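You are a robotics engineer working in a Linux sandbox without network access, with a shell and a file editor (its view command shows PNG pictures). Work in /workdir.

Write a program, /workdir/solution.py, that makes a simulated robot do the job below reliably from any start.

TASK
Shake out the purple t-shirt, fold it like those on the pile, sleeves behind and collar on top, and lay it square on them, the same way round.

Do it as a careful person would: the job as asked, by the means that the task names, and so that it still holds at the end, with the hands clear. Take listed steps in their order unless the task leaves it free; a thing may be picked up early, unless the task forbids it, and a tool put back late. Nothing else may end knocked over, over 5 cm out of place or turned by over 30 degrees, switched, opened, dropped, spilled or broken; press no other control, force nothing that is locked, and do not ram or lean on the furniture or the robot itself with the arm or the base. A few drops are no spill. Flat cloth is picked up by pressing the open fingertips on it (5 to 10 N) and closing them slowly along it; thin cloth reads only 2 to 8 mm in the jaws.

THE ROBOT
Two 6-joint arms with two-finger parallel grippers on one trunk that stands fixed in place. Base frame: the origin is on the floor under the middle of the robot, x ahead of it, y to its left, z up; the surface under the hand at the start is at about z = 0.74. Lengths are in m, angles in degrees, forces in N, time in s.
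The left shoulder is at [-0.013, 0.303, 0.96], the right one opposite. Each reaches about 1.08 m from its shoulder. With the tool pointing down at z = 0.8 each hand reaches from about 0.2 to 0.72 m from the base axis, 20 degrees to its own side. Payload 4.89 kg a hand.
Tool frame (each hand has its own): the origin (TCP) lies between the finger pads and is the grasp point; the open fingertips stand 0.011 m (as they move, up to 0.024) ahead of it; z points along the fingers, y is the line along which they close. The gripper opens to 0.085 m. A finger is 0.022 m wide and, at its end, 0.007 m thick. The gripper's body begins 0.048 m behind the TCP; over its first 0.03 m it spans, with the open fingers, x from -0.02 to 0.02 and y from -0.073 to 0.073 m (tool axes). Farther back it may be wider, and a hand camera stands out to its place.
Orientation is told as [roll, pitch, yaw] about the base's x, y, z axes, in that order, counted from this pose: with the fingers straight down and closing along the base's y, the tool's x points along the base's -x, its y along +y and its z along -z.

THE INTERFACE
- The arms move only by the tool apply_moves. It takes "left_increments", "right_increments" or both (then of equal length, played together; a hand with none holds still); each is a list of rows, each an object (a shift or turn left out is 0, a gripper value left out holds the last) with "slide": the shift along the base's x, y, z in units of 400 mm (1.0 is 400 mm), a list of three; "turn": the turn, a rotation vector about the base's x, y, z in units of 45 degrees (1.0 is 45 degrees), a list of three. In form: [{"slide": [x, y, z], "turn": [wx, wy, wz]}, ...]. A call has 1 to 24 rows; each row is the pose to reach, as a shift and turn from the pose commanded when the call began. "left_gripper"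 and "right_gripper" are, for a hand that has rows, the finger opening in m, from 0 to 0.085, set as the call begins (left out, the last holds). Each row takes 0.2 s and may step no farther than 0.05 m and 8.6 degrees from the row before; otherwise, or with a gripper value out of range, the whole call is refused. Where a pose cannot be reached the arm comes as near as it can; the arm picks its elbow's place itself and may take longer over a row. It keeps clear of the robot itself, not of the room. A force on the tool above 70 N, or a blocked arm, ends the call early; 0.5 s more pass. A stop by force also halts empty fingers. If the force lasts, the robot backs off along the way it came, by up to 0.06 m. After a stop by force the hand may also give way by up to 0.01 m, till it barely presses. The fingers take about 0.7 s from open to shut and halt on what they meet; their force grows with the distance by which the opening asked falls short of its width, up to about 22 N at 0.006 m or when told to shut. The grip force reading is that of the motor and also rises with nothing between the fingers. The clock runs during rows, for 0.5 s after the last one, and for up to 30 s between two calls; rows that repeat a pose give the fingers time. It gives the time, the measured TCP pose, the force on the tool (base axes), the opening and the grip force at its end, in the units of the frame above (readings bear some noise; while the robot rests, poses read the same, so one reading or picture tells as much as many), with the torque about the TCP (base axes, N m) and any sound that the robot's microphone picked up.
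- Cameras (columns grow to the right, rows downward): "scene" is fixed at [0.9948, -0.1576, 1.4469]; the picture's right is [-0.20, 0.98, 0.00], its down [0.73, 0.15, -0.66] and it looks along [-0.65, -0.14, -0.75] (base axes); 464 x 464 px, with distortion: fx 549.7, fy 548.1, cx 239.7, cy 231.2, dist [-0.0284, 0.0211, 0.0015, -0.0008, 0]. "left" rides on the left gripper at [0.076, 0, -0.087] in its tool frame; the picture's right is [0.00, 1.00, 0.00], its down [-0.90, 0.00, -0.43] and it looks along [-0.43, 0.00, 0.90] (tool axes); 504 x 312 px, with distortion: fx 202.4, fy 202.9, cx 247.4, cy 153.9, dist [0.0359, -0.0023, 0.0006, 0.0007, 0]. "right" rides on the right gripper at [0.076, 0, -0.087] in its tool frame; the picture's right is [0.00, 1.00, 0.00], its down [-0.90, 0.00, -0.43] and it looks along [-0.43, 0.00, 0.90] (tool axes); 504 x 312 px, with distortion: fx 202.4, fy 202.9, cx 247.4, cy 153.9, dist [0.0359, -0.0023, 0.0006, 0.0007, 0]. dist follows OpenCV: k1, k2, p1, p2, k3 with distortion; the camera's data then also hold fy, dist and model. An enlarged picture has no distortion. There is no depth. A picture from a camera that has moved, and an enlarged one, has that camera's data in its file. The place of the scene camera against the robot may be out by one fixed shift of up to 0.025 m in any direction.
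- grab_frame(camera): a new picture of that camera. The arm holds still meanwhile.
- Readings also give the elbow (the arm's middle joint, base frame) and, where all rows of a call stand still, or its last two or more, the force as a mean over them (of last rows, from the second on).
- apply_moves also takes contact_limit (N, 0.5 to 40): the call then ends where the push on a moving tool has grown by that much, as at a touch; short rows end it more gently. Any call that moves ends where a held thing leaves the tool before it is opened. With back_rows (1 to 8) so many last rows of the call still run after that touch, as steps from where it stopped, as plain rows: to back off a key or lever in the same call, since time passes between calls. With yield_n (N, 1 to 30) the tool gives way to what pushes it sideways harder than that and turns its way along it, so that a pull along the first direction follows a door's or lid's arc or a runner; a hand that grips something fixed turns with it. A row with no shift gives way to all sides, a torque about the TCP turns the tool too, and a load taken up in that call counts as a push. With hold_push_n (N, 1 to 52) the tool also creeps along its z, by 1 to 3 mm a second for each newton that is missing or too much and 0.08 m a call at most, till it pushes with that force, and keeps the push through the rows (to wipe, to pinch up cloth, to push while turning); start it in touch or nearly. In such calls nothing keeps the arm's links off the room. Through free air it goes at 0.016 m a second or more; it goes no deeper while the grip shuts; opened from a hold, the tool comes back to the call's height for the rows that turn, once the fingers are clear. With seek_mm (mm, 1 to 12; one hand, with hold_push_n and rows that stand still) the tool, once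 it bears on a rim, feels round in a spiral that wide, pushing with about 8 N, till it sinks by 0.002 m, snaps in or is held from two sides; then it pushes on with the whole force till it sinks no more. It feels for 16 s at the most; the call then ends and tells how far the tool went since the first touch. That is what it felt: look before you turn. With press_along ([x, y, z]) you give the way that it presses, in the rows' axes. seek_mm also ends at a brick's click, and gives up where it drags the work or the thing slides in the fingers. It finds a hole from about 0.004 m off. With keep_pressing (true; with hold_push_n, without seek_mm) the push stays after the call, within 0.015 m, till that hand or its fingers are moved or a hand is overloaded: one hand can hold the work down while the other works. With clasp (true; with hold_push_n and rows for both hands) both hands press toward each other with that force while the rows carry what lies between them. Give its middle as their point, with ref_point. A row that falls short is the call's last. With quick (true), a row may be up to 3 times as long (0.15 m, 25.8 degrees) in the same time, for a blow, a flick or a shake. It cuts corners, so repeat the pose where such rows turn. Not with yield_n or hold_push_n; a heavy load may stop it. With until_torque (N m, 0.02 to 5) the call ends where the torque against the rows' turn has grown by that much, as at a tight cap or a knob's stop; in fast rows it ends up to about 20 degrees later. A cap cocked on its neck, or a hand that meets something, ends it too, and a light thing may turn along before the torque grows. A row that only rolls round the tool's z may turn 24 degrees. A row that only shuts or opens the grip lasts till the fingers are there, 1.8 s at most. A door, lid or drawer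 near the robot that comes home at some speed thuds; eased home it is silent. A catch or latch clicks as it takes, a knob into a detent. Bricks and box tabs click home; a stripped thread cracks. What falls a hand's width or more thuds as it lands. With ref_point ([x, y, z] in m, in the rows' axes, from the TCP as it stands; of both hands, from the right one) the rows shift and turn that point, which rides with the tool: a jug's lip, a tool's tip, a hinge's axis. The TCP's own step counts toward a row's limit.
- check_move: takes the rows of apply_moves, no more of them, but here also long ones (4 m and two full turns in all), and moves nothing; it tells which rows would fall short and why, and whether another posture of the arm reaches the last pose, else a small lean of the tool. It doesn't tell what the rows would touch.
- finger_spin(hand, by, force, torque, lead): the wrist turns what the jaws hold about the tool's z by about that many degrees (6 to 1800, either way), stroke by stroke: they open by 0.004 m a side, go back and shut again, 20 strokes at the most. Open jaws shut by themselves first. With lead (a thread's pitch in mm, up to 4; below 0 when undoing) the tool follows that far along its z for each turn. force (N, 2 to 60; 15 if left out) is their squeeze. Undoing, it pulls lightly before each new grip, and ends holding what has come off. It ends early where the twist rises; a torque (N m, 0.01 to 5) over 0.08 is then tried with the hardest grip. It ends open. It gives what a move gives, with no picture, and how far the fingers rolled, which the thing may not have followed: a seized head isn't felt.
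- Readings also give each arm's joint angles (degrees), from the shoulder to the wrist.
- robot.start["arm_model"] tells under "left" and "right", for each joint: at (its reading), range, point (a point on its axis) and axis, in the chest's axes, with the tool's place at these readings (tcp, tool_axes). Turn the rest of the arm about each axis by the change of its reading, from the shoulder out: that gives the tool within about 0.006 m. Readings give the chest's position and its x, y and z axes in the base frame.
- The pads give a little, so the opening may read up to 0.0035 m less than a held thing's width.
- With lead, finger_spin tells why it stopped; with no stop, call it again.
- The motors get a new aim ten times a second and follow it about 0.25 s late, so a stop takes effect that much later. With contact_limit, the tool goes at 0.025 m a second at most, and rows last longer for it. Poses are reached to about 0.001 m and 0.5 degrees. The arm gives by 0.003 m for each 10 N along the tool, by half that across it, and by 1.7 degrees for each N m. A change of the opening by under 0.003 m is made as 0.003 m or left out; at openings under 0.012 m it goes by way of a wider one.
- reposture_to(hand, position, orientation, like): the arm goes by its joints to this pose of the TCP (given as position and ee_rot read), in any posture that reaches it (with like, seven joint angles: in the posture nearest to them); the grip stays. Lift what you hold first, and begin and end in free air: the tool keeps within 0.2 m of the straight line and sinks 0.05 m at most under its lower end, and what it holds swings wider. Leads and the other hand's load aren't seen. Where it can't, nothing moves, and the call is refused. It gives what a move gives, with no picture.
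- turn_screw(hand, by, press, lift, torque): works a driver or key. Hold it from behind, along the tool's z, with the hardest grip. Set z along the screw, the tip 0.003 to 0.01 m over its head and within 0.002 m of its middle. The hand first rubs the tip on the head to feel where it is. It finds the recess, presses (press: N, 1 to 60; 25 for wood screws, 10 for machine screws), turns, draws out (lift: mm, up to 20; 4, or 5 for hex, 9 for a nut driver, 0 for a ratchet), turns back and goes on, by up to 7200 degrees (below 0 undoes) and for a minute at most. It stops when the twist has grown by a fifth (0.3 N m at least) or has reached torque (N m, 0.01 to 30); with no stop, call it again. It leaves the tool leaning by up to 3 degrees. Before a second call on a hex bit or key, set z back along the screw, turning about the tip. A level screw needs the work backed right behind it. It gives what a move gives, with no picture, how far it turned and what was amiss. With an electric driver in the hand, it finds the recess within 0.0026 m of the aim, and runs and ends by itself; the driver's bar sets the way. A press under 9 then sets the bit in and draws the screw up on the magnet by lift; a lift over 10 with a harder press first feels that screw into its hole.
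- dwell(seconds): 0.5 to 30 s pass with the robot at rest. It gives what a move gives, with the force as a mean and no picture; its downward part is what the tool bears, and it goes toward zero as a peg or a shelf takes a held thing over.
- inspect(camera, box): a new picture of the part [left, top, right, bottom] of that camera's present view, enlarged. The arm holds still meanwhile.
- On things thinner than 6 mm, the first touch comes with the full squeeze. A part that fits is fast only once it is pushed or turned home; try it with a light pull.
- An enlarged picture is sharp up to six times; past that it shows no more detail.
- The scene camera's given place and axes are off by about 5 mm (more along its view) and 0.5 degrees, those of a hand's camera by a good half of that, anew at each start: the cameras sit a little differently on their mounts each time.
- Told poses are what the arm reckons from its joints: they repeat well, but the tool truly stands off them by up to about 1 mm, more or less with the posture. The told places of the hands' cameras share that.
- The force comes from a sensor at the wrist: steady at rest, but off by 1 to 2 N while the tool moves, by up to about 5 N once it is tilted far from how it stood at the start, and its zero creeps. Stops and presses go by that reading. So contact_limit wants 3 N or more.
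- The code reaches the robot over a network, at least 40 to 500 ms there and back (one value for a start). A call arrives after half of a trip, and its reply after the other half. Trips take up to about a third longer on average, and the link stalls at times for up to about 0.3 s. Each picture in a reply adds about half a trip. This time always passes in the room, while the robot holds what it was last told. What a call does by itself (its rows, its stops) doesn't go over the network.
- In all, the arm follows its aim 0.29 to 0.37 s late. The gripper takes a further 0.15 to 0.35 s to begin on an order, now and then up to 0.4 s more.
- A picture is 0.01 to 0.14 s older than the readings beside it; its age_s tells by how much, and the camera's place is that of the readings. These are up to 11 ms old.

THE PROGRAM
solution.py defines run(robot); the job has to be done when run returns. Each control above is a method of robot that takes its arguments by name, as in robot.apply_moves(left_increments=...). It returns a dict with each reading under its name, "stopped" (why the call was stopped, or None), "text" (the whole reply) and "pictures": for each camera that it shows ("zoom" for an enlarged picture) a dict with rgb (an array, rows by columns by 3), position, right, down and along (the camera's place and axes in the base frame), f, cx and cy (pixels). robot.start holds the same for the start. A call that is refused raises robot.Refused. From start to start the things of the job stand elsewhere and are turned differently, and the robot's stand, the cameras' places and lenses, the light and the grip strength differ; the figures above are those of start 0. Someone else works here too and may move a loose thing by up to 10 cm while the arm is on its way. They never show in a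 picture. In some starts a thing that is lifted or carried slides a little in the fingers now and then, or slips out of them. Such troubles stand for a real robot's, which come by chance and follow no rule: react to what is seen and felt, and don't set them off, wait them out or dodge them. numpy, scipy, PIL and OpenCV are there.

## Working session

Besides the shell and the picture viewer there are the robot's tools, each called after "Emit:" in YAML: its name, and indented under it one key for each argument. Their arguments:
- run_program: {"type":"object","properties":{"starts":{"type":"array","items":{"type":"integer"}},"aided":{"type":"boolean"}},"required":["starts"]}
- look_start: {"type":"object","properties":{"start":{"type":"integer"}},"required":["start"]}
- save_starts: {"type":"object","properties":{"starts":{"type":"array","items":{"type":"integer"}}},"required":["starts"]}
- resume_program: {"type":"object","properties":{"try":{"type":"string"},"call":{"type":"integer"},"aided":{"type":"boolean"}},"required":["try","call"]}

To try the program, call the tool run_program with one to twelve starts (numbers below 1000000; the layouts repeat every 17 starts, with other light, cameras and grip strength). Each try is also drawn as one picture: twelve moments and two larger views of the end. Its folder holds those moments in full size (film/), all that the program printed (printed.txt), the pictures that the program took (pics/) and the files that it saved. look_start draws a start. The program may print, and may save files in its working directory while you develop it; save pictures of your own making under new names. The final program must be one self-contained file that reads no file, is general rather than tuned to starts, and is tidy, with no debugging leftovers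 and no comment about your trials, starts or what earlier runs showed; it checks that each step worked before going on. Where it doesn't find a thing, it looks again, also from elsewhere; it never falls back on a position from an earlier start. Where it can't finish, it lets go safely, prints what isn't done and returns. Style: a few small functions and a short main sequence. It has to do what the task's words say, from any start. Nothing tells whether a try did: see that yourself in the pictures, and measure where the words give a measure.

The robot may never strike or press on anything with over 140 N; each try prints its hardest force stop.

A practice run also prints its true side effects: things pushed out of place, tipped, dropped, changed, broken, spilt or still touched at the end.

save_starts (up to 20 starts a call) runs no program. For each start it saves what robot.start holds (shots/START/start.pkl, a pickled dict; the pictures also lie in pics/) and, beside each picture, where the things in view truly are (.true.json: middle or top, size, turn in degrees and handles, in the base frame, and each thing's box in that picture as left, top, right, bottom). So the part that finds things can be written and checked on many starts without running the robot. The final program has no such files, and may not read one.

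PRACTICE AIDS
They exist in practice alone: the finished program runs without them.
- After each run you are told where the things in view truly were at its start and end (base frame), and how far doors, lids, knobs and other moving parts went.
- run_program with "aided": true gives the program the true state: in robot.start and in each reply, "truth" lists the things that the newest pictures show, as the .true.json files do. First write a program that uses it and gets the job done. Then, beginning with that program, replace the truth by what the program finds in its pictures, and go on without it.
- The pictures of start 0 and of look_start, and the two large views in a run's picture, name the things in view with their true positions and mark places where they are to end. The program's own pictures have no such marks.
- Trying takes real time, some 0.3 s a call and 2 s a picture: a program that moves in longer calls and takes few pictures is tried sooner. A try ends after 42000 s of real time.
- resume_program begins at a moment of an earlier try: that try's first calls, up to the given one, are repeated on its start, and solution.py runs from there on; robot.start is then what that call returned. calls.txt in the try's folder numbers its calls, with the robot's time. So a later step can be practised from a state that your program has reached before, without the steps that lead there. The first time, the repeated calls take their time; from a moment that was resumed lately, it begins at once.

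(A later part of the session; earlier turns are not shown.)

```bash
cd /workdir; cat dev/c2_see.py; cat dev/c3_spread.py
```

```text
# ---------------------------------------------------------------- seeing

def overhead(picture, height):
    """A picture redrawn over GRID as if all in it lay at this height, with the table's colour made white."""
    ray = np.dstack([GRID, np.full(GRID.shape[:2], TABLE + height)]) - picture["position"]
    depth = np.maximum(ray @ picture["along"], 1e-3)
    x, y = np.clip(ray @ picture["right"] / depth, -2, 2), np.clip(ray @ picture["down"] / depth, -2, 2)
    k1, k2, p1, p2, k3 = picture.get("dist", np.zeros(5))
    r2 = x * x + y * y
    radial = 1 + r2 * (k1 + r2 * (k2 + r2 * k3))
    column = picture["f"] * (x * radial + 2 * p1 * x * y + p2 * (r2 + 2 * x * x)) + picture["cx"]
    row = picture.get("fy", picture["f"]) * (y * radial + p1 * (r2 + 2 * y * y) + 2 * p2 * x * y) + picture["cy"]
    rgb = np.asarray(picture["rgb"], np.float32)
    inside = (r2 < 4) & (column > 1) & (row > 1) & (column < rgb.shape[1] - 2) & (row < rgb.shape[0] - 2)
    seen = inside & ((y < 0.13) | (abs(x) < 0.30) & (y < 0.62))
    light = rgb[rgb.sum(2) >= np.percentile(rgb.sum(2), 75)]
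    rgb = cv2.remap(rgb / np.median(light, 0), column.astype(np.float32), row.astype(np.float32), cv2.INTER_LINEAR)
    red, green, blue = cv2.GaussianBlur(rgb * inside[..., None], (0, 0), 0.8).transpose(2, 0, 1)
    total = red + green + blue + 0.2
    return SimpleNamespace(
        picture=picture, seen=seen, light=np.log(total),
        purple=((blue - green) / total > 0.075) & (blue > red),
        pink=((red - green) / total > 0.075) & (blue > green) & (red > blue),
        orange=((red - blue) / total > 0.13) & (green > blue))


def largest(mask):
    labels, _ = ndimage.label(mask)
    return labels == 1 + np.argmax(np.bincount(labels.ravel(), minlength=2)[1:])


def grown(mask, reach):
    return cv2.distanceTransform(np.uint8(~mask), cv2.DIST_L2, 5) * CELL <= reach


def signed_gap(mask):
    outside, inside = (cv2.distanceTransform(np.uint8(m), cv2.DIST_L2, 5) for m in (~mask, mask))
    return CELL * np.where(mask, 0.5 - inside, outside - 0.5)


def garment(view, colour):
    """The largest patch of a colour together with its orange print, or None."""
    core = largest(~grown(~grown(colour, 0.003), 0.005))
    core = grown(core, 0.003)
    if core.sum() * CELL ** 2 < 0.005:
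        return None
    hull = cv2.fillConvexPoly(np.zeros(core.shape, np.uint8), cv2.convexHull(cv2.findNonZero(np.uint8(core))), 1) > 0
    emblem = view.orange & grown(hull, 0.006)
    mask = core | grown(emblem, 0.012) & ~grown(~grown(core | emblem, 0.012), 0.012)
    mask = ndimage.binary_fill_holes(largest(mask))
    edge = max(cv2.findContours(np.uint8(mask), cv2.RETR_EXTERNAL, cv2.CHAIN_APPROX_NONE)[0], key=len)
    corners = cv2.approxPolyDP(edge, 2.5, True)[:, 0]
    return SimpleNamespace(
        view=view, mask=mask, points=GRID[mask], emblem=GRID[emblem & mask], area=mask.sum() * CELL ** 2,
        outline=GRID[edge[:, 0, 1], edge[:, 0, 0]], corners=GRID[corners[:, 1], corners[:, 0]],
        gap=signed_gap(mask), whole=view.seen[grown(mask, 0.008)].all())


def photograph(arms, centre, facing=None, height=0.48):
    """A picture of the table round a point, from the hand that is nearest to it."""
    hand = min(SIDE, key=lambda h: norm(centre - BASE[h][:2]))
    out = unit(centre - BASE[hand][:2])
    ahead = out if facing is None else facing
    poses = np.array([waypoint(centre - 0.05 * ahead - back * out, height, 5 * ahead - 100 * back * out,
                               angle(out) + wrap(angle(ahead) - angle(out))) for back in np.arange(0, 0.4, 0.01)])
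    arms.travel({hand: poses[np.argmin(trouble(hand, poses, arms.relief)[0])]}, opening=0.085)
    return arms.robot.grab_frame(camera=hand)["pictures"][hand]


def find(arms, colour, centre, level, height=0.48):
    """The garment of this colour, seen whole. Looks again from elsewhere where it is cut off or missing."""
    places = [centre + offset for offset in ([0, 0.3], [0, -0.3], [0.2, 0], [-0.2, 0])]
    cloth, facing = None, None
    for attempt in range(7):
        view = overhead(photograph(arms, centre, facing, height), level)
        cloth = garment(view, getattr(view, colour) & view.seen)
        if cloth and (cloth.whole or attempt >= 2):
            return cloth
        if cloth:
            centre, size, turn = cv2.minAreaRect(np.float32(cloth.outline))
            centre, height = np.array(centre), height + 0.04
            out = angle(centre - min(BASE.values(), key=lambda base: norm(centre - base[:2]))[:2])
            facing = heading(out + wrap(turn + 90 * (size[0] > size[1]) - out, 180))
        elif places:
            centre = places.pop(0)
    raise Unfinished(f"the {colour} shirt was not found")


def shows_print(cloth):
    return len(cloth.emblem) * CELL ** 2 > 0.002


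def rectangle(cloth, collar):
    """The frame at the middle of a folded shirt, with y roughly at the collar's angle, and its size."""
    def bounds(degrees):
        return np.percentile(Frame([0, 0], degrees).local(cloth.points[::3]), [1.5, 98.5], axis=0)

    turn = min(collar + np.arange(-45, 45, 1.0), key=lambda degrees: np.ptp(bounds(degrees), axis=0).prod())
    return Frame(Frame([0, 0], turn).world(bounds(turn).mean(0)), turn), np.ptp(bounds(turn), axis=0) / 0.97


# ---------------------------------------------------------------- the table and what stands on it

def table_edge(view, centre):
    """The table's frame: origin on its front edge, y inward. The edge is the strongest step down in brightness."""
    clear = view.seen & ~grown(view.purple | view.pink, 0.015)
    inward = angle(centre) + np.arange(-70, 70, 1.0)
    depths, along = np.arange(0.04, 0.5, 0.004), np.arange(-0.28, 0.281, 0.01)
    ahead = heading(inward)[:, None, None]
    lines = centre - depths[:, None, None] * ahead + along[:, None] * left_of(ahead)
    near, far = lines - 0.006 * ahead, lines + 0.006 * ahead
    step = np.clip(at(view.light, far) - at(view.light, near), -0.4, 0.4) * at(clear, near) * at(clear, far)
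    i, j = np.unravel_index(step.mean(2).argmax(), step.shape[:2])
    return Frame(centre - depths[j] * heading(inward[i]), inward[i])


def wall_depth(view, frame):
    """How far in the table meets the wall: a dark seam along it."""
    depths, along = np.arange(0.45, 0.9, 0.004), np.arange(-0.35, 0.351, 0.01)
    lines = frame.world(np.stack(np.broadcast_arrays(along, depths[:, None]), -1))
    sides = [lines - 0.02 * frame.y, lines + 0.02 * frame.y]
    dip = np.minimum(*[at(view.light, side) for side in sides]) - at(view.light, lines)
    return depths[(np.clip(dip, -0.05, 0.05) * at(view.seen, sides[0]) * at(view.seen, sides[1])).sum(1).argmax()]


def find_tub(picture, where):
    """The cells under the washing tub, found by its thin bright rim."""
    view = overhead(picture, 0.083)
    light = cv2.GaussianBlur(view.light, (0, 0), 1.0)
    ridge = np.max([light - np.maximum(np.roll(light, step, (0, 1)), np.roll(light, np.negative(step), (0, 1)))
                    for step in ((5, 0), (0, 5), (4, 4), (4, -4))], axis=0)
    ridge = np.float32(np.clip(ridge, 0, 0.06) * (where & ~grown(~view.seen, 0.015)))[::2, ::2]
    patch = np.stack(np.meshgrid(*[np.arange(-46, 47) * 2 * CELL] * 2, indexing="ij"), -1)

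    def beyond_rim(frame, points):
        corner = abs(frame.local(points)) - [0.098, 0.093]
        return norm(above(corner, 0)) + np.minimum(corner.max(-1), 0) - 0.032

    best = (0.018, None)
    for degrees in range(0, 180, 3):
        rim = np.float32(abs(beyond_rim(Frame([0, 0], degrees), patch)) < 0.003)
        score = cv2.filter2D(ridge, -1, rim / rim.sum(), borderType=cv2.BORDER_CONSTANT)
        if score.max() > best[0]:
            best = score.max(), Frame(GRID[::2, ::2][np.unravel_index(score.argmax(), score.shape)], degrees)
    return best[0], beyond_rim(best[1], GRID) < 0.025 if best[1] else np.zeros(GRID.shape[:2], bool)


class Table:
    """relief: the height of what stands at each cell; crowding: how far a cell lies outside the free top."""

    def __init__(self, arms):
        views = [overhead(picture, 0.03) for picture in arms.robot.start["pictures"].values()]
        near = (norm(GRID) > 0.35) & (norm(GRID) < 1.1)
        heap = max((largest(view.purple & near) for view in views), key=np.sum)
        shirt = self.find_shirt(arms, GRID[heap].mean(0) if heap.any() else np.array([0.65, 0]), 0.01)
        self.frame = table_edge(shirt.view, self.shirt_at)
        self.read([photograph(arms, self.frame.world([across, 0.28]), self.frame.y) for across in (0.22, 0, -0.22)])
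        self.find_pile(arms)

    def read(self, pictures):
        views = [overhead(picture, 0) for picture in pictures]
        across, depth = self.frame.local(GRID).transpose(2, 0, 1)
        wall = np.median([wall_depth(view, self.frame) for view in views])
        self.top = (depth > 0) & (depth < wall) & (abs(across) < 0.65)
        seen = np.any([view.seen for view in views], axis=0)
        shirt = grown(np.any([largest(view.purple) for view in views], axis=0), 0.02)
        pink = np.any([view.pink & view.seen for view in views], axis=0) & self.top & (depth > 0.02) & ~shirt
        pile = largest(~grown(~pink, 0.014))
        self.pile_at = GRID[pile].mean(0) if pile.any() else self.frame.origin
        self.fixed = np.where(depth > 0, 0.0, np.where(GRID[..., 0] < 0.2, 0.06, -0.3))
        self.fixed[self.top & (~seen & (depth > 0.2) | grown(pink & ~grown(pile, 0.08), 0.015))] = 0.06
        plain = self.top & (depth > 0.03) & ~grown(pink, 0.025) & ~shirt
        self.fixed[max((find_tub(picture, plain) for picture in pictures), key=lambda tub: tub[0])[1]] = 0.09
        self.fixed[(depth > wall - 0.02) | (across > np.where(depth > -0.1, 0.58, 0.5))] = 1.0
        self.top &= (abs(across) < 0.45) & (depth > 0.025)

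    def find_pile(self, arms):
        cloth = find(arms, "pink", self.pile_at, PILE_HEIGHT - 0.012, height=0.36)
        if not shows_print(cloth):
            raise Unfinished("it could not be seen which way round the pile lies")
        frame, self.pile_size = rectangle(cloth, angle(cloth.points.mean(0) - cloth.emblem.mean(0)))
        self.set_pile(arms, frame)

    def find_shirt(self, arms, centre, level, height=0.48):
        cloth = find(arms, "purple", centre, level, height)
        self.shirt_at = cloth.points.mean(0)
        return cloth

    def set_pile(self, arms, frame):
        self.pile, self.pile_at = frame, frame.origin
        under = (abs(frame.local(GRID)) < PILE_SIZE / 2).all(-1)
        self.relief = arms.relief = np.where(under, PILE_HEIGHT, self.fixed)
        free = self.top & ~grown(self.relief > 0, 0.025) & ~grown(self.relief > 0.05, 0.03) & ~grown(self.relief > 0.5, 0.07)
        self.crowding = cv2.distanceTransform(np.uint8(~free), cv2.DIST_L2, 5) * CELL
        self.spots = GRID[::8, ::8][self.crowding[::8, ::8] < 0.02]


# ---------------------------------------------------------------- the shape of a t-shirt
# In a shirt's frame the origin is the middle of the hem and y points to the collar.

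def polyline(*corners, spacing=0.015):
    return np.vstack([np.linspace(a, b, max(2, int(norm(np.subtract(b, a)) / spacing))) for a, b in zip(corners, corners[1:])])


HEM = polyline((-0.14, 0), (0.14, 0))
HEM_END = np.vstack([HEM, mirrored(polyline((HALF_WIDTH, 0.02), (HALF_WIDTH, 0.11)))])
FLANK = polyline((HALF_WIDTH, 0.02), (HALF_WIDTH, 0.22))
SHOULDERS = mirrored(polyline((0, 0.43), (0.03, 0.435), (0.052, 0.445), (0.075, 0.433), (0.125, 0.406), spacing=0.008))


def gaps(cloth, frame, shape):
    """How far each point of a shape lies outside the cloth."""
    return ndimage.map_coordinates(cloth.gap, ((frame.world(shape) - GRID[0, 0]) / CELL).T, order=1, mode="nearest")


def fit(cloth, frame, shape):
    """The frame near this one in which the shape lies best on the cloth's outline."""
    def moved(change):
        return Frame(frame.origin + change[:2], frame.angle + 300 * change[2])

    best = optimize.least_squares(lambda change: np.r_[gaps(cloth, moved(change), shape), 0.15 * change],
                                  np.zeros(3), loss="soft_l1", f_scale=0.003, x_scale=0.01)
    return moved(best.x)


def find_hem(cloth):
    """The frame of the likeliest hem, a straight edge of the shirt's width between square corners, and its misfit."""
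    def misfit(frame):
        hollow = above(gaps(cloth, frame, HEM_END * [0.8, 0.8] + [0, 0.03]), 0)
        x, y = frame.local(cloth.outline).T
        stray = above(abs(x[y < 0.1]).max(initial=0), 0.19) + above(-y.min(), 0.03)
        return np.minimum(abs(gaps(cloth, frame, HEM_END)), 0.03).mean() + hollow.mean() + 0.2 * stray

    guesses = [Frame((a + b) / 2, angle(b - a) + 90) for a, b in itertools.permutations(cloth.corners, 2)
               if 0.22 < norm(b - a) < 0.36]
    frames = [fit(cloth, frame, HEM_END) for frame in sorted(guesses, key=misfit)[:5]]
    return min(((frame, misfit(frame)) for frame in frames), key=lambda found: found[1], default=(None, 1))


def flat_frame(cloth, hem, slack):
    """The shirt's frame if it lies flat and open with both sleeves out, within limits times the slack; else None."""
    x, y = hem.local(cloth.outline).T
    short = LENGTH - y[abs(x) < 0.08].max()
    body = np.vstack([mirrored(FLANK[:-3]), HEM, SHOULDERS - [0, short]])
    frame = fit(cloth, hem, body)
    misfit = abs(gaps(cloth, frame, body))
    sleeves = min(x[y > 0.2].max(initial=0), -x[y > 0.2].min(initial=0))
    if max(abs(short) / 0.028, misfit.mean() / 0.0044, np.percentile(misfit, 95) / 0.0135) < slack and sleeves > 0.175:
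        return frame


def tip_spot(table, cloth, tip):
    """Where to pinch a tip of the outline, farther in on the pile, and the direction into the cloth."""
    inward = unit(cloth.points[norm(cloth.points - tip) < 0.05].mean(0) - tip)
    return tip + (0.04 if level(table.relief, tip + 0.04 * inward) else 0.016) * inward, inward


def hem_corner(cloth, frame, side):
    points = frame.local(cloth.outline)
    points = points[points[:, 1] < 0.12]
    return points[np.argmax(points @ [side, -1])]


# ---------------------------------------------------------------- shaking out

def strain(hand, points, height):
    """A rough cost of having this hand at these points."""
    away, other = norm(points - BASE[hand][:2]), norm(points - BASE[hand][:2] * [1, -1])
    reach = np.hypot(away, height - BASE[hand][2])
    return 100 * above(reach, 0.85) + 3000 * above(reach, 1.05) + 500 * above(0.33, away) + 500 * above(0.47, other)


def pair_strain(left, right, height=0):
    crossing = abs(line_turn(left, right))
    return strain("left", left, height) + strain("right", right, height) + 0.1 * above(crossing, 45) + 3 * above(crossing, 85)


def either_way(first, second):
    return np.minimum(pair_strain(first, second), pair_strain(second, first))


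def placements(table, footprint, cost):
    """For each direction, the frame on the free top that costs least: [(cost, frame)], best first."""
    found = []
    for degrees in np.arange(0, 360, 10) + table.frame.angle:
        frame = Frame([0, 0], degrees)

        def where(point):
            return table.spots + frame.world(point)

        crowding = at(table.crowding, table.spots[:, None] + frame.world(footprint))
        costs = 1500 * crowding.max(1) + 3000 * crowding.mean(1) + cost(where, degrees)
        costs += 30 * norm(where(footprint.mean(0)) - table.frame.world([-0.04, 0.26]))
        found.append((costs.min(), Frame(table.spots[costs.argmin()], degrees)))
    return sorted(found, key=lambda option: option[0])


def lay_ways(pinches, frame, offsets, drop, turn=0):
    """Ways that lift the held points till the cloth hangs free, shake it, and lay it down along the frame's y."""
    top, start = drop + 0.05, frame.world([0, 1.08 * drop])
    held = np.array([pinch.held for pinch in pinches.values()])
    middle = held.mean(0)
    ways = []
    for point, offset in zip(held, offsets):
        arm = angle(point - middle)
        radius = np.linspace(0.95 * norm(point - middle), 0.92 * abs(offset), 4)
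        way = [waypoint(middle + radius[0] * heading(arm), 0.13)]
        way += [waypoint(middle + k / 3 * (start - middle) + radius[k] * heading(arm + k / 3 * turn),
                         top * share, turn=k / 3 * turn) for k, share in ((1, 0.7), (2, 0.95), (3, 1))]
        way += [waypoint(way[-1][:2], top + 0.09, turn=turn)]
        way += [waypoint(frame.world([taut * offset, short * drop]), 0.012 + high * drop, turn=turn)
                for short, high, taut in zip((1.08, 0.82, 0.49, 0.2, 0), (1.03, 0.64, 0.26, 0.06, 0), (0.94, 0.97, 0.98, 1, 1))]
        ways.append(way)
    return ways


def draw_out(arms, table, cloth, laid):
    """Lifts the shirt by a tip, at best the one that hung lowest when it was last laid, and lays it down in a line."""
    def routes(pinches):
        hand, = pinches

        def cost(where, _):
            near, far = where([0, 0]), where([0, 0.48])
            inland = table.frame.local(where([0, 0.3]))[:, 1]
            return strain(hand, near, 0) + strain(hand, where([0, 0.54]), 0.6) + either_way(near, far) + 2000 * above(0.19, inland)

        for extra, frame in placements(table, mirrored(polyline((0.03, -0.02), (0.11, 0.25), (0.08, 0.48), spacing=0.06)), cost)[:3]:
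            yield extra, lay_ways(pinches, frame, [0], 0.5), frame

    tips = cloth.outline[::4]
    slimness = np.array([-np.sum(norm(cloth.points[::4] - tip) < 0.06) / 700 for tip in tips])
    score = slimness + 1.5 * norm(tips - cloth.points.mean(0)) - 5 * at(table.crowding, tips) + 0.01 * RANDOM.normal(size=len(tips))
    if laid:
        score += 5 * laid.local(tips)[:, 1]
    for _ in range(4):
        tip = tips[score.argmax()]
        plan = plan_carry([tip_spot(table, cloth, tip)], routes, table.relief)
        if plan:
            return lay(arms, table, plan, 0.5, thickness=0.012)
        score[norm(tips - tip) < 0.06] = -np.inf


def lay_strain(where, x, drop):
    """A rough cost of a lay with the left hand this far to the left and the right hand opposite."""
    return sum(pair_strain(where([x, y]), where([-x, y]), height) for y, height in ((0, 0), (1.08 * drop, drop + 0.1)))


def plan_two_handed(table, spots, drop, half, places, sides=(1, -1), bite=0.04):
    """Lays the cloth from two spots, held 2 * half apart, at one of places(x of the left hand).
    Side +1 puts the first spot on the left of the frame's y."""
    def routes(pinches):
        first, held = SIDE[next(iter(pinches))], np.array([pinch.held for pinch in pinches.values()])
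        options = [(cost, frame, side) for side in sides for cost, frame in places(side * first * half)]
        for cost, frame, side in sorted(options, key=lambda option: option[0]):
            offsets = [side * half, -side * half]
            turn = line_turn(*frame.world([[offsets[0], 0], [offsets[1], 0]])[::first]) - line_turn(*held[::first])
            turn += wrap(angle(side * frame.x) - angle(held[0] - held[1]) - turn)
            yield cost, lay_ways(pinches, frame, offsets, drop, turn), frame

    return plan_carry(spots, routes, table.relief, bite)


def folding_places(table, side):
    """Where the shirt can be laid, with the left hand on this side of it, and then folded: [(cost, frame)]."""
    def cost(where, _):
        laying = lay_strain(where, 0.135 * side, 0.44)
        halving = np.min([sum(pair_strain(where([x, y]), where([-x, y])) for y in (0, 0.39)) for x in (0.07, -0.07)], 0)
        sides = sum(np.minimum(either_way(where([0.15 * side, 0]), where([0.21 * side, 0.32])), 30) for side in (1, -1))
        inland = np.minimum(*[table.frame.local(where([x, 0]))[:, 1] for x in (0.12, -0.12)])
        return laying + halving + sides + 3000 * above(0.055, inland)

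    def sequel(laid):
        frames = [Frame(laid.world(drift), laid.angle) for drift in mirrored([[0.015, 0], [0.015, -0.03]])]
        plans = [plan_half_fold(table, frame, mirrored([[0.071, 0.012]]), LENGTH) for frame in frames]
        plans += [plan_side_fold(table, laid, side, [spot]) for side in (1, -1) for spot in ([0.155, -0.005], [0.215, 0.31])]
        return sum(0.1 * plan.cost + sum(abs(pinch.askew) / 2 for pinch in plan.pinches.values()) if plan else 150
                   for plan in plans)

    footprint = mirrored(polyline((0, -0.02), (0.175, -0.02), (0.175, 0.2), (0.225, 0.32), (0.07, 0.44), (0, 0.44), spacing=0.06))
    places = [(rough + 1500 * ahead, frame.shifted([0, ahead])) for rough, frame in placements(table, footprint, cost)[:6]
              for ahead in (0, 0.025)]
    return sorted(((rough + sequel(frame), frame) for rough, frame in places), key=lambda option: option[0])[:8]


def lay(arms, table, plan, drop, thickness, stroke=0.0):
    """Carries out a lay; gives the frame along which the cloth was laid, or None."""
    if plan and arms.carry(plan, thickness, stroke=stroke, shake_at=4):
        table.shirt_at = plan.note[0].world([0, drop / 2])
        return plan.note[0]


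def lay_by_tips(arms, table, cloth, tips, sides=(1, -1)):
    """Hangs the shirt from two tips of its outline."""
    spots = [tip_spot(table, cloth, tip) for tip in tips]
    half = 0.49 * norm(spots[0][0] - spots[1][0]) - 0.018
    footprint = mirrored(polyline((0, -0.02), (half + 0.02, -0.02), (half * 0.8, 0.33), (0, 0.36), spacing=0.07))

    def places(x):
        return placements(table, footprint, lambda where, _: lay_strain(where, x, 0.34))[:3]

    if half > 0.11:
        return lay(arms, table, plan_two_handed(table, spots, 0.34, half, places, sides), 0.3, thickness=0.008, stroke=-0.03)


def far_tips(cloth, laid):
    """The tip that hung lowest, and the one farthest from it."""
    first = cloth.corners[np.argmax(laid.local(cloth.corners)[:, 1])]
    return first, cloth.corners[np.argmax(norm(cloth.corners - first))]


def sleeve_tips(cloth, hem):
    points = cloth.outline[hem.local(cloth.outline)[:, 1] > 0.2]
    return [points[np.argmax(hem.local(points) @ [side, 0.3])] for side in (1, -1)]


def lay_by_hem(arms, table, cloth, hem, face_up, bite=0.028):
    """Hangs the shirt from the corners of its hem and lays it on its face where both hands can fold it."""
    inward, inset, stroke = ([0, 1], [0.014, 0.010], 0.03) if face_up else ([1, 0], [0.010, 0.014], -0.02)
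    spots, half = [], HALF_WIDTH - 0.002 - inset[0] - inward[0] * bite / 2
    for side in (1, -1):
        asides = np.array([0, 0.02, 0.04, 0.06])
        points = hem.world(hem_corner(cloth, hem, side) + (inset + np.outer(asides, [1, 0])) * [-side, 1])
        first_on_table = np.argmax(table.frame.local(points)[:, 1] > 0.022)
        spots.append((points[first_on_table], hem.world(np.multiply(inward, [-side, 1])) - hem.origin))
        half -= asides[first_on_table] / 2

    def places(x):
        return [(cost + 50 * table.used.count(frame), frame) for cost, frame in table.folding_places[np.sign(x)]]

    plan = plan_two_handed(table, spots, 0.44, half, places, [-1 if face_up else 1], bite)
    table.used.append(lay(arms, table, plan, 0.42, thickness=0.004, stroke=stroke))
    return table.used[-1]


def shake_out(arms, table):
    """Lays the shirt down again and again till it lies flat on its face; gives what is seen then, and its frame."""
    laid, face_up, steps = None, False, ["none"]
    while arms.reading["clock"] < LAST_LAY:
        cloth = table.find_shirt(arms, table.shirt_at, level(table.relief, table.shirt_at) + 0.006)
        hem, misfit = find_hem(cloth)
        spread = misfit < 0.009 and cloth.area > 0.07
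        face_up = not face_up if steps[-1] == "sleeves" else shows_print(cloth)
        if spread and not face_up and steps[-1] == "hem":
            flat = flat_frame(cloth, hem, min(0.85 + 0.12 * steps.count("hem"), 1.5))
            if flat and any(plan_half_fold(table, flat, mirrored([[0.078, depth]]), LENGTH) for depth in (0.012, 0.03)):
                return cloth, flat
        tries = 2 if spread and hem.local(cloth.outline)[:, 1].max() < LENGTH - 0.05 else 4
        stuck = steps[-tries:] == ["hem"] * tries or steps[-2:] == ["failed"] * 2
        tangled = steps[-1] == "tips" and cloth.area < 0.055 or steps[-2:] == ["tips"] * 2
        if spread and not stuck:
            step, laid = "hem", lay_by_hem(arms, table, cloth, hem, face_up)
        elif spread and "sleeves" not in steps[-5:] and steps[-3:] != ["failed"] * 3:
            step, laid = "sleeves", lay_by_tips(arms, table, cloth, sleeve_tips(cloth, hem), [1])
        elif laid and not tangled:
            step, laid = "tips", lay_by_tips(arms, table, cloth, far_tips(cloth, laid))
        else:
            step, laid = "draw", draw_out(arms, table, cloth, laid)
        steps.append(step if laid else "failed")
    raise Unfinished("the shirt could not be spread flat")
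```

```bash
cd /workdir; cat dev/hook.py dev/b.py dev/tb.py dev/mocks.sh dev/line.sh; ls runs | tail -30; ps aux | head -30
```

```text
# ================= development hook
import sys, time, traceback
V = dict(cap=1e5)
_log = open("log.txt", "w"); _poses = open("poses.txt", "w"); _S = SimpleNamespace(k=0, arms=None, pic=None, truth=None, tag="", cpu=time.process_time())
def _r(x): return np.round(np.asarray(x, float), 3).tolist()
def say(*a):
    print(f"{_S.arms.reading['clock']:6.1f}" if _S.arms else "", *a, file=_log, flush=True)
class _Robot:
    def __init__(s, r): s.r, s.start, s.n, s.Refused = r, r.start, 0, r.Refused
    def apply_moves(s, **a):
        out = s.r.apply_moves(**a); s.n += 1
        if out["stopped"]: say("   STOP", s.n, str(out["stopped"])[:150])
        for l in out.get("text", "").split("\n"):
            if "as far as" in l or "short" in l: say("   SHORT", s.n, l[:220])
        print(s.n, out["clock"], len(a.get("left_increments") or a["right_increments"]), *[k for k in ("quick", "hold_push_n") if k in a], *[(h[0], _r(out[h + "_position"]), out[h + "_ee_rot"], out[h + "_gripper_width"], out.get(h + "_joint angles")) for h in SIDE], file=_poses, flush=True)
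        f = max(np.linalg.norm(out[h + "_ft_force"]) for h in SIDE)
        if f > 20: say("   FORCE", s.n, round(f))
        return out
    def grab_frame(s, **a):
        if _S.arms.reading["clock"] > V["cap"]: V["cap"] = 1e9; raise Unfinished("cap")
        out = s.r.grab_frame(**a); s.n += 1; _S.pic = out["pictures"][a["camera"]]; _S.truth = out.get("truth"); return out
def _ortho(p, c, z, half=.33, res=.0015, frame=None):
    g = np.stack(np.meshgrid(np.arange(half, -half, -res), np.arange(half, -half, -res)), -1)
    ray = np.dstack([Frame(c, frame or 0).world(g), np.full(g.shape[:2], TABLE + z)]) - p["position"]
    d = np.maximum(ray @ p["along"], 1e-3); x, y = ray @ p["right"] / d, ray @ p["down"] / d
    k1, k2, p1, p2, k3 = p.get("dist", np.zeros(5)); r2 = np.minimum(x * x + y * y, 4); q = 1 + r2 * (k1 + r2 * k2)
    return cv2.remap(np.ascontiguousarray(p["rgb"]), np.float32(p["f"] * x * q + p["cx"]), np.float32(p.get("fy", p["f"]) * y * q + p["cy"]), cv2.INTER_CUBIC)[..., ::-1]
def peek(arms):
    say("  peek call", arms.robot.n)
    for c in ("scene", "left", "right"):
        cv2.imwrite(f"p{_S.k:02d}_{arms.robot.n}_{c}.png", np.asarray(arms.robot.grab_frame(camera=c)["pictures"][c]["rgb"])[..., ::-1])
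    return True
def _wrap(name, after=None, owner=None):
    f = getattr(owner, name) if owner else globals()[name]
    def g(*a, **k):
        if name in _TAGS: _S.tag = _TAGS[name]; say(name, "call", _S.arms.robot.n)
        out = f(*a, **k)
        if after: after(out, *a, **k)
        return out
    setattr(owner, name, g) if owner else globals().__setitem__(name, g)
_TAGS = dict(draw_out="draw", lay_by_tips="tips", lay_by_hem="hem", fold_sides="side", fold_in_half="half", lay_on_pile="placed", push_pile="placed", pat_flat="placed")
def _found(c, arms, colour, centre, level, height=None):
    if colour == "purple":
        _S.k += 1; cv2.imwrite(f"v{_S.k:02d}_{_S.tag}.png", _ortho(_S.pic, c.points.mean(0), level))
    t = [t for t in _S.truth or [] if "shirt" in t["name"] and (colour in t["name"] or "pink" in t["name"] and _S.tag in ("placed", "tug"))]
    say("  see", colour, _S.k, "call", arms.robot.n, _r(c.points.mean(0)), "area", round(c.area, 4), "emblem", round(len(c.emblem) * .04), "whole", c.whole, *[{k: v for k, v in x.items() if k not in ("name", "box")} for x in t[:2]])
    if colour == "purple" and _S.tag in ("placed", "tug", "half"):
        cv2.imwrite(f"w{_S.k:02d}_{_S.tag}.png", _ortho(_S.pic, _S.table.pile.origin if _S.tag != "half" else c.points.mean(0), level, .18, .0008, _S.table.pile.angle))
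def _plan(p, spots, *a, **k):
    if any(f.name in ("sequel", "plan_delivery", "plan_stopover", "folding_places") for f in traceback.extract_stack()) and not k.get("top"): return
    cpu = time.process_time(); _S.cpu, d = cpu, cpu - _S.cpu
    say("  plan", _r([s[0] for s in spots]), p and (round(p.cost), [(_r(n.origin), round(n.angle)) for n in p.note]), "cpu", round(d, 1))
    for h, path in (p.paths.items() if p else []):
        say("     ", h, "closing", round(p.pinches[h].closing), "askew", p.pinches[h].askew, "from", _r(path[0]), "to", _r(path[-1]), "leans", np.round(norm(path[:, 3:5])).astype(int).tolist())
def _pinched(ok, arms, plan, *a):
    say("  pinch", ok, *[(h, arms.reading[h + "_gripper_width"], _r((arms.pose(h) - plan.paths[h][0])[:3]), _r(arms.reading[h + "_ft_force"])) for h in plan.paths])
_release = Arms.release
def _rel(self, plan, *a, **k):
    say("  release", *[(h, self.reading[h + "_gripper_width"], _r((self.pose(h) - p[-1])[:3])) for h, p in plan.paths.items()]); _release(self, plan, *a, **k)
Arms.release = _rel
for _n in _TAGS: _wrap(_n)
_wrap("plan_delivery", lambda p, t, f, *a: any(x.name == "plan_stopover" for x in traceback.extract_stack()) or (say("  delivery"), _plan(p, [[f.frame.origin]], top=1))); _wrap("plan_stopover", lambda p, t, f, *a: (say("  stopover"), _plan(p, [[f.frame.origin]], top=1)))
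_wrap("plan_push", lambda o, *a: any(x.name == "pile_places" for x in traceback.extract_stack()) or say("  push", o and (o.hand, round(o.cost), _r(o.poses[1]), _r(o.poses[2]))))
_wrap("find", _found); _wrap("plan_carry", _plan); _wrap("pinch", _pinched, Arms)
_wrap("travel", lambda ok, arms, goals, *a, **k: ok or say("   TRAVEL FAILED", {h: (_r(g), _r(arms.pose(h))) for h, g in goals.items()}), Arms)
_wrap("find_hem", lambda o, c: say("  hem", o[0] and (_r(o[0].origin), round(o[0].angle)), round(o[1], 4)))
_wrap("plan_travel", lambda o, *a: (o.tight > .04 or len(o.route) > 4) and say("   route", len(o.route), "tight", round(o.tight, 3), "cost", round(o.cost)))
_wrap("strip_frame", lambda o, c, f: say("  strip", _r(o.origin), round(o.angle, 1), [_r(np.percentile(p[abs(p[:, 1] - y) < .01, 0], [0, 100])) for p in [o.local(c.points)] for y in (.02, .1, .2, .3, .37) if (abs(p[:, 1] - y) < .01).any()]))
_wrap("flat_frame", lambda o, c, h, k: say("  flat", o and (_r(o.origin), round(o.angle)), _r(np.ptp(h.local(c.outline), axis=0))))
_wrap("rectangle", lambda o, c, *a: say("  rect", _r(o[0].origin), round(o[0].angle, 1), _r(o[1]), "extent", _r([o[0].local(c.outline).min(0), o[0].local(c.outline).max(0)])))
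_wrap("flap_spot", lambda o, c, f, s, z: o[1] > .02 and say("  flap", s, z, _r(o[0]), round(o[1], 3)))
_wrap("follow", lambda o, *a: say("  frame", _r(o[1].origin), round(o[1].angle, 1)))
_wrap("set_pile", lambda o, t, a, f: (setattr(_S, "table", t), say("  pile", _r(f.origin), round(f.angle, 1))), Table)
_wrap("faults", lambda o, t, c: say("  faults", {k[:9]: round(float(v), 2) for k, v in o.items()}, "edges", _r(np.percentile(t.pile.local(c.points), [0.7, 99.3], axis=0)), "pile", _r(t.pile_size)))
def _low(o, arms, table, side):
    say("  lowest", side, round(o, 3), "call", arms.robot.n, "cam", _r(table.pile.local(_S.pic["position"][:2])))
    cv2.imwrite(f"w{_S.k:02d}_side{side}.png", _ortho(_S.pic, table.pile.origin, 0, .18, .0008, table.pile.angle))
_wrap("lowest_point", _low)
_stack = stack
def stack(arms, *a):
    _stack(arms, *a); say("SUCCESS")
_print = print
def print(*a, **k):
    if "file" not in k: say("PRINT", *a)
    _print(*a, **k)
_init = Arms.__init__
def _ini(self, robot): _init(self, robot); _S.arms = self
Arms.__init__ = _ini
_run = run
def run(robot):
    sc = VARIANTS and robot.start["pictures"].get("scene")
    V.update(VARIANTS.get(str(round(float(sc["f"]) + float(sc["position"][0]), 3)), {}) if sc else {}); say(V); globals().update({k: v for k, v in V.items() if k.isupper()})
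    try: globals().get("experiment", _run)(_Robot(robot))
    except Exception:
        say(traceback.format_exc()); print("CRASH", traceback.format_exc()[-300:])
    say("end")
import sys; sys.path.insert(0,'/workdir/dev'); import mk
F=['c1_arms.py','c2_see.py','c3_spread.py','c4_fold.py','hook.py']
def build(V={},extra=[]): mk.build(F+extra,V)
if __name__=='__main__': build()
"""load the current build and a surveyed table of layout k (cached)"""
import sys, os, glob, pickle, time, numpy as np, importlib.util
sys.path.insert(0,'/workdir/dev'); import geo; from lay import L; from surv import survey
os.makedirs('/tmp/mock/tb',exist_ok=True); os.chdir('/tmp/mock/tb')
src=''.join(open('/workdir/dev/'+f).read() for f in ('c1_arms.py','c2_see.py','c3_spread.py','c4_fold.py'))
import types; m=types.ModuleType('m'); exec(src,m.__dict__)
def table(k):
    d,P=survey(k)
    t=m.Table.__new__(m.Table); v=m.overhead(P[0],.01); c=m.garment(v,v.purple&v.seen); t.shirt_at=c.points.mean(0); t.frame=m.table_edge(v,t.shirt_at); t.read(P[1:])
    pk=L[k]['folded pink t-shirt']; f=m.Frame(pk['centre'][:2],pk['yaw']+90); t.set_pile(types.SimpleNamespace(),f)
    return t
export OMP_NUM_THREADS=1; cd /workdir
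(for k in "$@"; do python3 dev/mock2.py $k; done > /tmp/m1.txt 2>&1 ) & ( for k in "$@"; do python3 dev/mock2.py $k up; done > /tmp/m2.txt 2>&1); wait; cat /tmp/m1.txt /tmp/m2.txt | tr -d "'" | sort -n -s -k1,1
cd /workdir; for d in runs/$1_*; do echo "== ${d#runs/}: $(grep -E "^ *[0-9.]+ (draw_out|lay_by_tips|lay_by_hem|fold_sides|fold_in_half|push_pile|lay_on_pile|pat_flat|PRINT|SUCCESS|end|  stopover)" $d/log.txt | sed -E 's/ call [0-9]+//; s/^ +//; s/\.[0-9] +/:/; s/lay_by_//; s/draw_out/draw/; s/fold_in_//; s/fold_//; s/PRINT //; s/Starting over: the/**/' | tr '\n' ' ')"; done
033_start75
033_start76
033_start77
033_start78
033_start79
034_start34
034_start35
034_start36
034_start37
034_start38
034_start41
034_start42
034_start43
034_start44
034_start46
034_start47
034_start50
035_start300
035_start301
035_start302
035_start303
035_start304
035_start305
035_start306
035_start307
035_start308
035_start309
035_start310
035_start311
036_start305
USER       PID %CPU %MEM    VSZ   RSS TTY      STAT START   TIME COMMAND
root         1  0.3  0.3  66284 13980 ?        S<Ll Jan01   6:26 /process_api --firecracker-init --addr 0.0.0.0:2024 --max-ws-buffer-size 32768 --block-local-connections --log-vsock-port 5002 --control-vsock-port 5001 --listen-vsock-port 2024 --tcp-readiness-only --auth-required
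root         2  0.0  0.0      0     0 ?        S    Jan01   0:00 [kthreadd]
root         3  0.0  0.0      0     0 ?        S    Jan01   0:00 [pool_workqueue_release]
root         4  0.0  0.0      0     0 ?        I<   Jan01   0:00 [kworker/R-rcu_gp]
root         5  0.0  0.0      0     0 ?        I<   Jan01   0:00 [kworker/R-sync_wq]
root         6  0.0  0.0      0     0 ?        I<   Jan01   0:00 [kworker/R-kvfree_rcu_reclaim]
root         7  0.0  0.0      0     0 ?        I<   Jan01   0:00 [kworker/R-slub_flushwq]
root         8  0.0  0.0      0     0 ?        I<   Jan01   0:00 [kworker/R-netns]
root        10  0.0  0.0      0     0 ?        I<   Jan01   0:00 [kworker/0:0H-kblockd]
root        13  0.0  0.0      0     0 ?        I<   Jan01   0:00 [kworker/R-mm_percpu_wq]
root        14  0.0  0.0      0     0 ?        S    Jan01   0:00 [ksoftirqd/0]
root        15  0.0  0.0      0     0 ?        I    Jan01   0:16 [rcu_preempt]
root        16  0.0  0.0      0     0 ?        S    Jan01   0:00 [rcu_exp_par_gp_kthread_worker/0]
root        17  0.0  0.0      0     0 ?        S    Jan01   0:00 [rcu_exp_gp_kthread_worker]
root        18  0.0  0.0      0     0 ?        S    Jan01   0:00 [migration/0]
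root        19  0.0  0.0      0     0 ?        I<   Jan01   0:00 [kworker/R-vmap_drain]
root        20  0.0  0.0      0     0 ?        I<   Jan01   0:00 [kworker/R-vmap_drain_helpers]
root        21  0.0  0.0      0     0 ?        S    Jan01   0:00 [cpuhp/0]
root        22  0.0  0.0      0     0 ?        S    Jan01   0:00 [cpuhp/1]
root        23  0.0  0.0      0     0 ?        S    Jan01   0:00 [migration/1]
root        24  0.0  0.0      0     0 ?        S    Jan01   0:00 [ksoftirqd/1]
root        26  0.0  0.0      0     0 ?        I<   Jan01   0:00 [kworker/1:0H-kblockd]
root        27  0.0  0.0      0     0 ?        S    Jan01   0:00 [kdevtmpfs]
root        28  0.0  0.0      0     0 ?        I<   Jan01   0:00 [kworker/R-inet_frag_wq]
root        29  0.0  0.0      0     0 ?        I    Jan01   0:00 [rcu_tasks_kthread]
root        30  0.0  0.0      0     0 ?        I    Jan01   0:00 [rcu_tasks_rude_kthread]
root        31  0.0  0.0      0     0 ?        I<   Jan01   0:00 [kworker/R-cgroup_pidlist_destroy]
root        32  0.0  0.0      0     0 ?        S    Jan01   0:00 [kauditd]
root        33  0.0  0.0      0     0 ?        S<   Jan01   0:00 [pr/ttyS0]
```

```bash
cd /workdir; printf 'def run(robot):\n    pass\n' > solution.py
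```

```text
(no output)
```

Emit:
resume_program:
  try: "035_start305"
  call: 1

```text
start 305: the program ran to its end; ended at 3 s after 0 calls; force stops 0; side effects: none; picture: runs/037_start305/film.png
truly, at the start (base frame, m): purple t-shirt middle [0.713, -0.229, 0.775], its own corners (two of the hem, then the upper outer ends) [[0.677, -0.255, 0.741], [0.698, -0.206, 0.742], [0.788, -0.141, 0.741], [0.726, -0.298, 0.741]], the middle of its top edge [0.734, -0.208, 0.796], 19% lying open; folded pink t-shirt middle [0.463, -0.52, 0.771], turned -105.0 degrees; folded yellow t-shirt middle [0.461, -0.527, 0.75], turned -107.0 degrees
truly, at the end (base frame, m): purple t-shirt middle [0.713, -0.229, 0.775], its own corners (two of the hem, then the upper outer ends) [[0.677, -0.255, 0.741], [0.698, -0.206, 0.742], [0.788, -0.141, 0.741], [0.726, -0.298, 0.741]], the middle of its top edge [0.734, -0.208, 0.796], 19% lying open
```

```bash
cd /workdir; cp keep/final_035.py solution.py; wc -l solution.py
```

```text
1226 solution.py
```

```bash
cd /workdir; ls -la runs/036_start305 runs/037_start305; cat runs/036_start305/printed.txt runs/037_start305/printed.txt; grep -rIl "UTC" runs/035_start30[0-1] runs/036_start305 runs/037_start305 2>/dev/null | head
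```

```text
runs/036_start305:
total 592
drwxr-xr-x   3 agent agent   4096 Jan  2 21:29 .
drwxr-xr-x 185 agent agent   4096 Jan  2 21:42 ..
-rw-r--r--   1 agent agent     34 Jan  1  1970 calls.txt
drwxr-xr-x   2 agent agent   4096 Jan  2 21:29 film
-rw-r--r--   1 agent agent 585477 Jan  1  1970 film.png
-rw-r--r--   1 agent agent      0 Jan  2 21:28 printed.txt
-rw-r--r--   1 agent agent     45 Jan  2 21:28 solution.py

runs/037_start305:
total 592
drwxr-xr-x   3 agent agent   4096 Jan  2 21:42 .
drwxr-xr-x 185 agent agent   4096 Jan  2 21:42 ..
-rw-r--r--   1 agent agent     20 Jan  1  1970 calls.txt
drwxr-xr-x   2 agent agent   4096 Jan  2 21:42 film
-rw-r--r--   1 agent agent 585581 Jan  1  1970 film.png
-rw-r--r--   1 agent agent      0 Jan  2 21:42 printed.txt
-rw-r--r--   1 agent agent     25 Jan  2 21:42 solution.py
```

```bash
cd /workdir; grep -n "STOP\|FORCE\|TRAVEL" runs/035_start3*/log.txt | head -40; echo; grep -n -B8 -A8 "STOP" runs/035_start303/log.txt | cut -c1-260; echo; grep -n -B8 -A6 "STOP" runs/035_start308/log.txt | cut -c1-260
```

```text
runs/035_start303/log.txt:236: 872.0    STOP 291 stopped in row 4 (left hand): the arm was blocked (forearm on something outside); the commanded pose is now the measured one
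runs/035_start308/log.txt:28: 120.3    STOP 38 stopped in row 8 (right hand): the arm was blocked (hand on something outside); the commanded pose is now the measured one
runs/035_start308/log.txt:29: 122.7    STOP 39 stopped in row 3 (right hand): the arm was blocked; the commanded pose is now the measured one

228- 858.6   frame [0.874, -0.177] 224.5
229- 858.6 fold_in_half call 288
230- 858.6   strip [0.878, -0.18] -136.0 [[-0.085, 0.083], [-0.088, 0.089], [-0.089, 0.094], [-0.092, 0.096], [-0.097, 0.09]]
231- 858.6   plan [[0.915, -0.236], [0.826, -0.137]] None cpu 0.3
232- 858.6   plan [[0.921, -0.242], [0.82, -0.131]] (644, []) cpu 0.5
233- 858.6       right closing -156 askew -20 from [0.921, -0.242, 0.0, 3.045, -6.854, 113.956] to [0.636, -0.508, 0.034, -17.516, -15.99, 113.956] leans [7, 11, 11, 17, 24, 24, 24]
234- 858.6       left closing -71 askew 65 from [0.82, -0.131, 0.0, -63.839, -21.927, -161.044] to [0.529, -0.422, 0.034, -28.589, 13.971, -161.044] leans [68, 31, 11, 11, 21, 21, 32]
235- 858.6    route 7 tight 0.044 cost 60
236: 872.0    STOP 291 stopped in row 4 (left hand): the arm was blocked (forearm on something outside); the commanded pose is now the measured one
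237- 881.7   pinch False ('right', 0.036, [-0.001, -0.0, 0.005], [0.3, -0.4, 6.5]) ('left', 0.036, [0.002, -0.002, 0.046], [-2.0, -2.8, 1.9])
238- 881.7   release ('right', 0.036, [0.284, 0.266, -0.029]) ('left', 0.036, [0.294, 0.289, 0.012])
239- 884.8    route 7 tight 0.048 cost 69
240- 895.3   see purple 27 call 300 [0.723, -0.331] area 0.0755 emblem 0 whole True
241- 895.3   strip [0.877, -0.183] -136.3 [[-0.086, 0.083], [-0.088, 0.089], [-0.089, 0.093], [-0.091, 0.095], [-0.096, 0.089]]
242- 895.3   plan [[0.909, -0.243], [0.82, -0.143]] (459, []) cpu 1.9
243- 895.3       right closing -136 askew 0 from [0.909, -0.243, 0.0, 5.185, -5.419, 133.732] to [0.644, -0.497, 0.034, -16.258, -15.554, 133.732] leans [8, 8, 8, 15, 23, 23, 23]
244- 895.3       left closing -71 askew 65 from [0.82, -0.143, 0.0, -42.616, -14.452, -161.268] to [0.542, -0.418, 0.034, -21.431, 16.491, -161.268] leans [45, 27, 21, 21, 21, 17, 27]

20- 104.2   release ('left', 0.0036, [-0.0, -0.0, 0.0]) ('right', 0.0029, [0.001, 0.0, 0.001])
21- 110.6   see purple 4 call 36 [0.758, -0.457] area 0.0959 emblem 0 whole True
22- 110.6   hem ([0.662, -0.328], -52) 0.0159
23- 110.6 lay_by_tips call 36
24- 110.6   plan [[0.572, -0.431], [0.95, -0.598]] (166, [([0.848, -0.22], 215)]) cpu 2.1
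25- 110.6       left closing 11 askew 0 from [0.572, -0.431, 0.0, -4.434, 22.059, -78.635] to [0.741, -0.069, 0.012, -17.662, 11.75, -107.309] leans [22, 30, 22, 15, 7, 17, 7, 7, 7, 11, 21]
26- 110.6       right closing 166 askew 0 from [0.95, -0.598, 0.0, -7.234, -29.115, -103.953] to [0.955, -0.371, 0.012, 0.0, 0.0, -132.627] leans [30, 15, 7, 0, 0, 0, 0, 0, 0, 0, 0]
27- 110.6    route 7 tight 0.07 cost 164
28: 120.3    STOP 38 stopped in row 8 (right hand): the arm was blocked (hand on something outside); the commanded pose is now the measured one
29: 122.7    STOP 39 stopped in row 3 (right hand): the arm was blocked; the commanded pose is now the measured one
30- 131.3   pinch False ('left', 0.0403, [0.0, 0.0, 0.05], [0.7, -0.5, 0.7]) ('right', 0.0395, [-0.014, 0.011, 0.035], [-0.9, 0.0, -1.6])
31- 131.3   release ('left', 0.0403, [-0.169, -0.362, 0.038]) ('right', 0.0395, [-0.019, -0.216, 0.023])
32- 134.9    route 4 tight 0.067 cost 87
33- 141.9   see purple 5 call 48 [0.758, -0.457] area 0.0958 emblem 0 whole True
34- 141.9   hem ([0.664, -0.328], -53) 0.0156
35- 141.9 draw_out call 48
```

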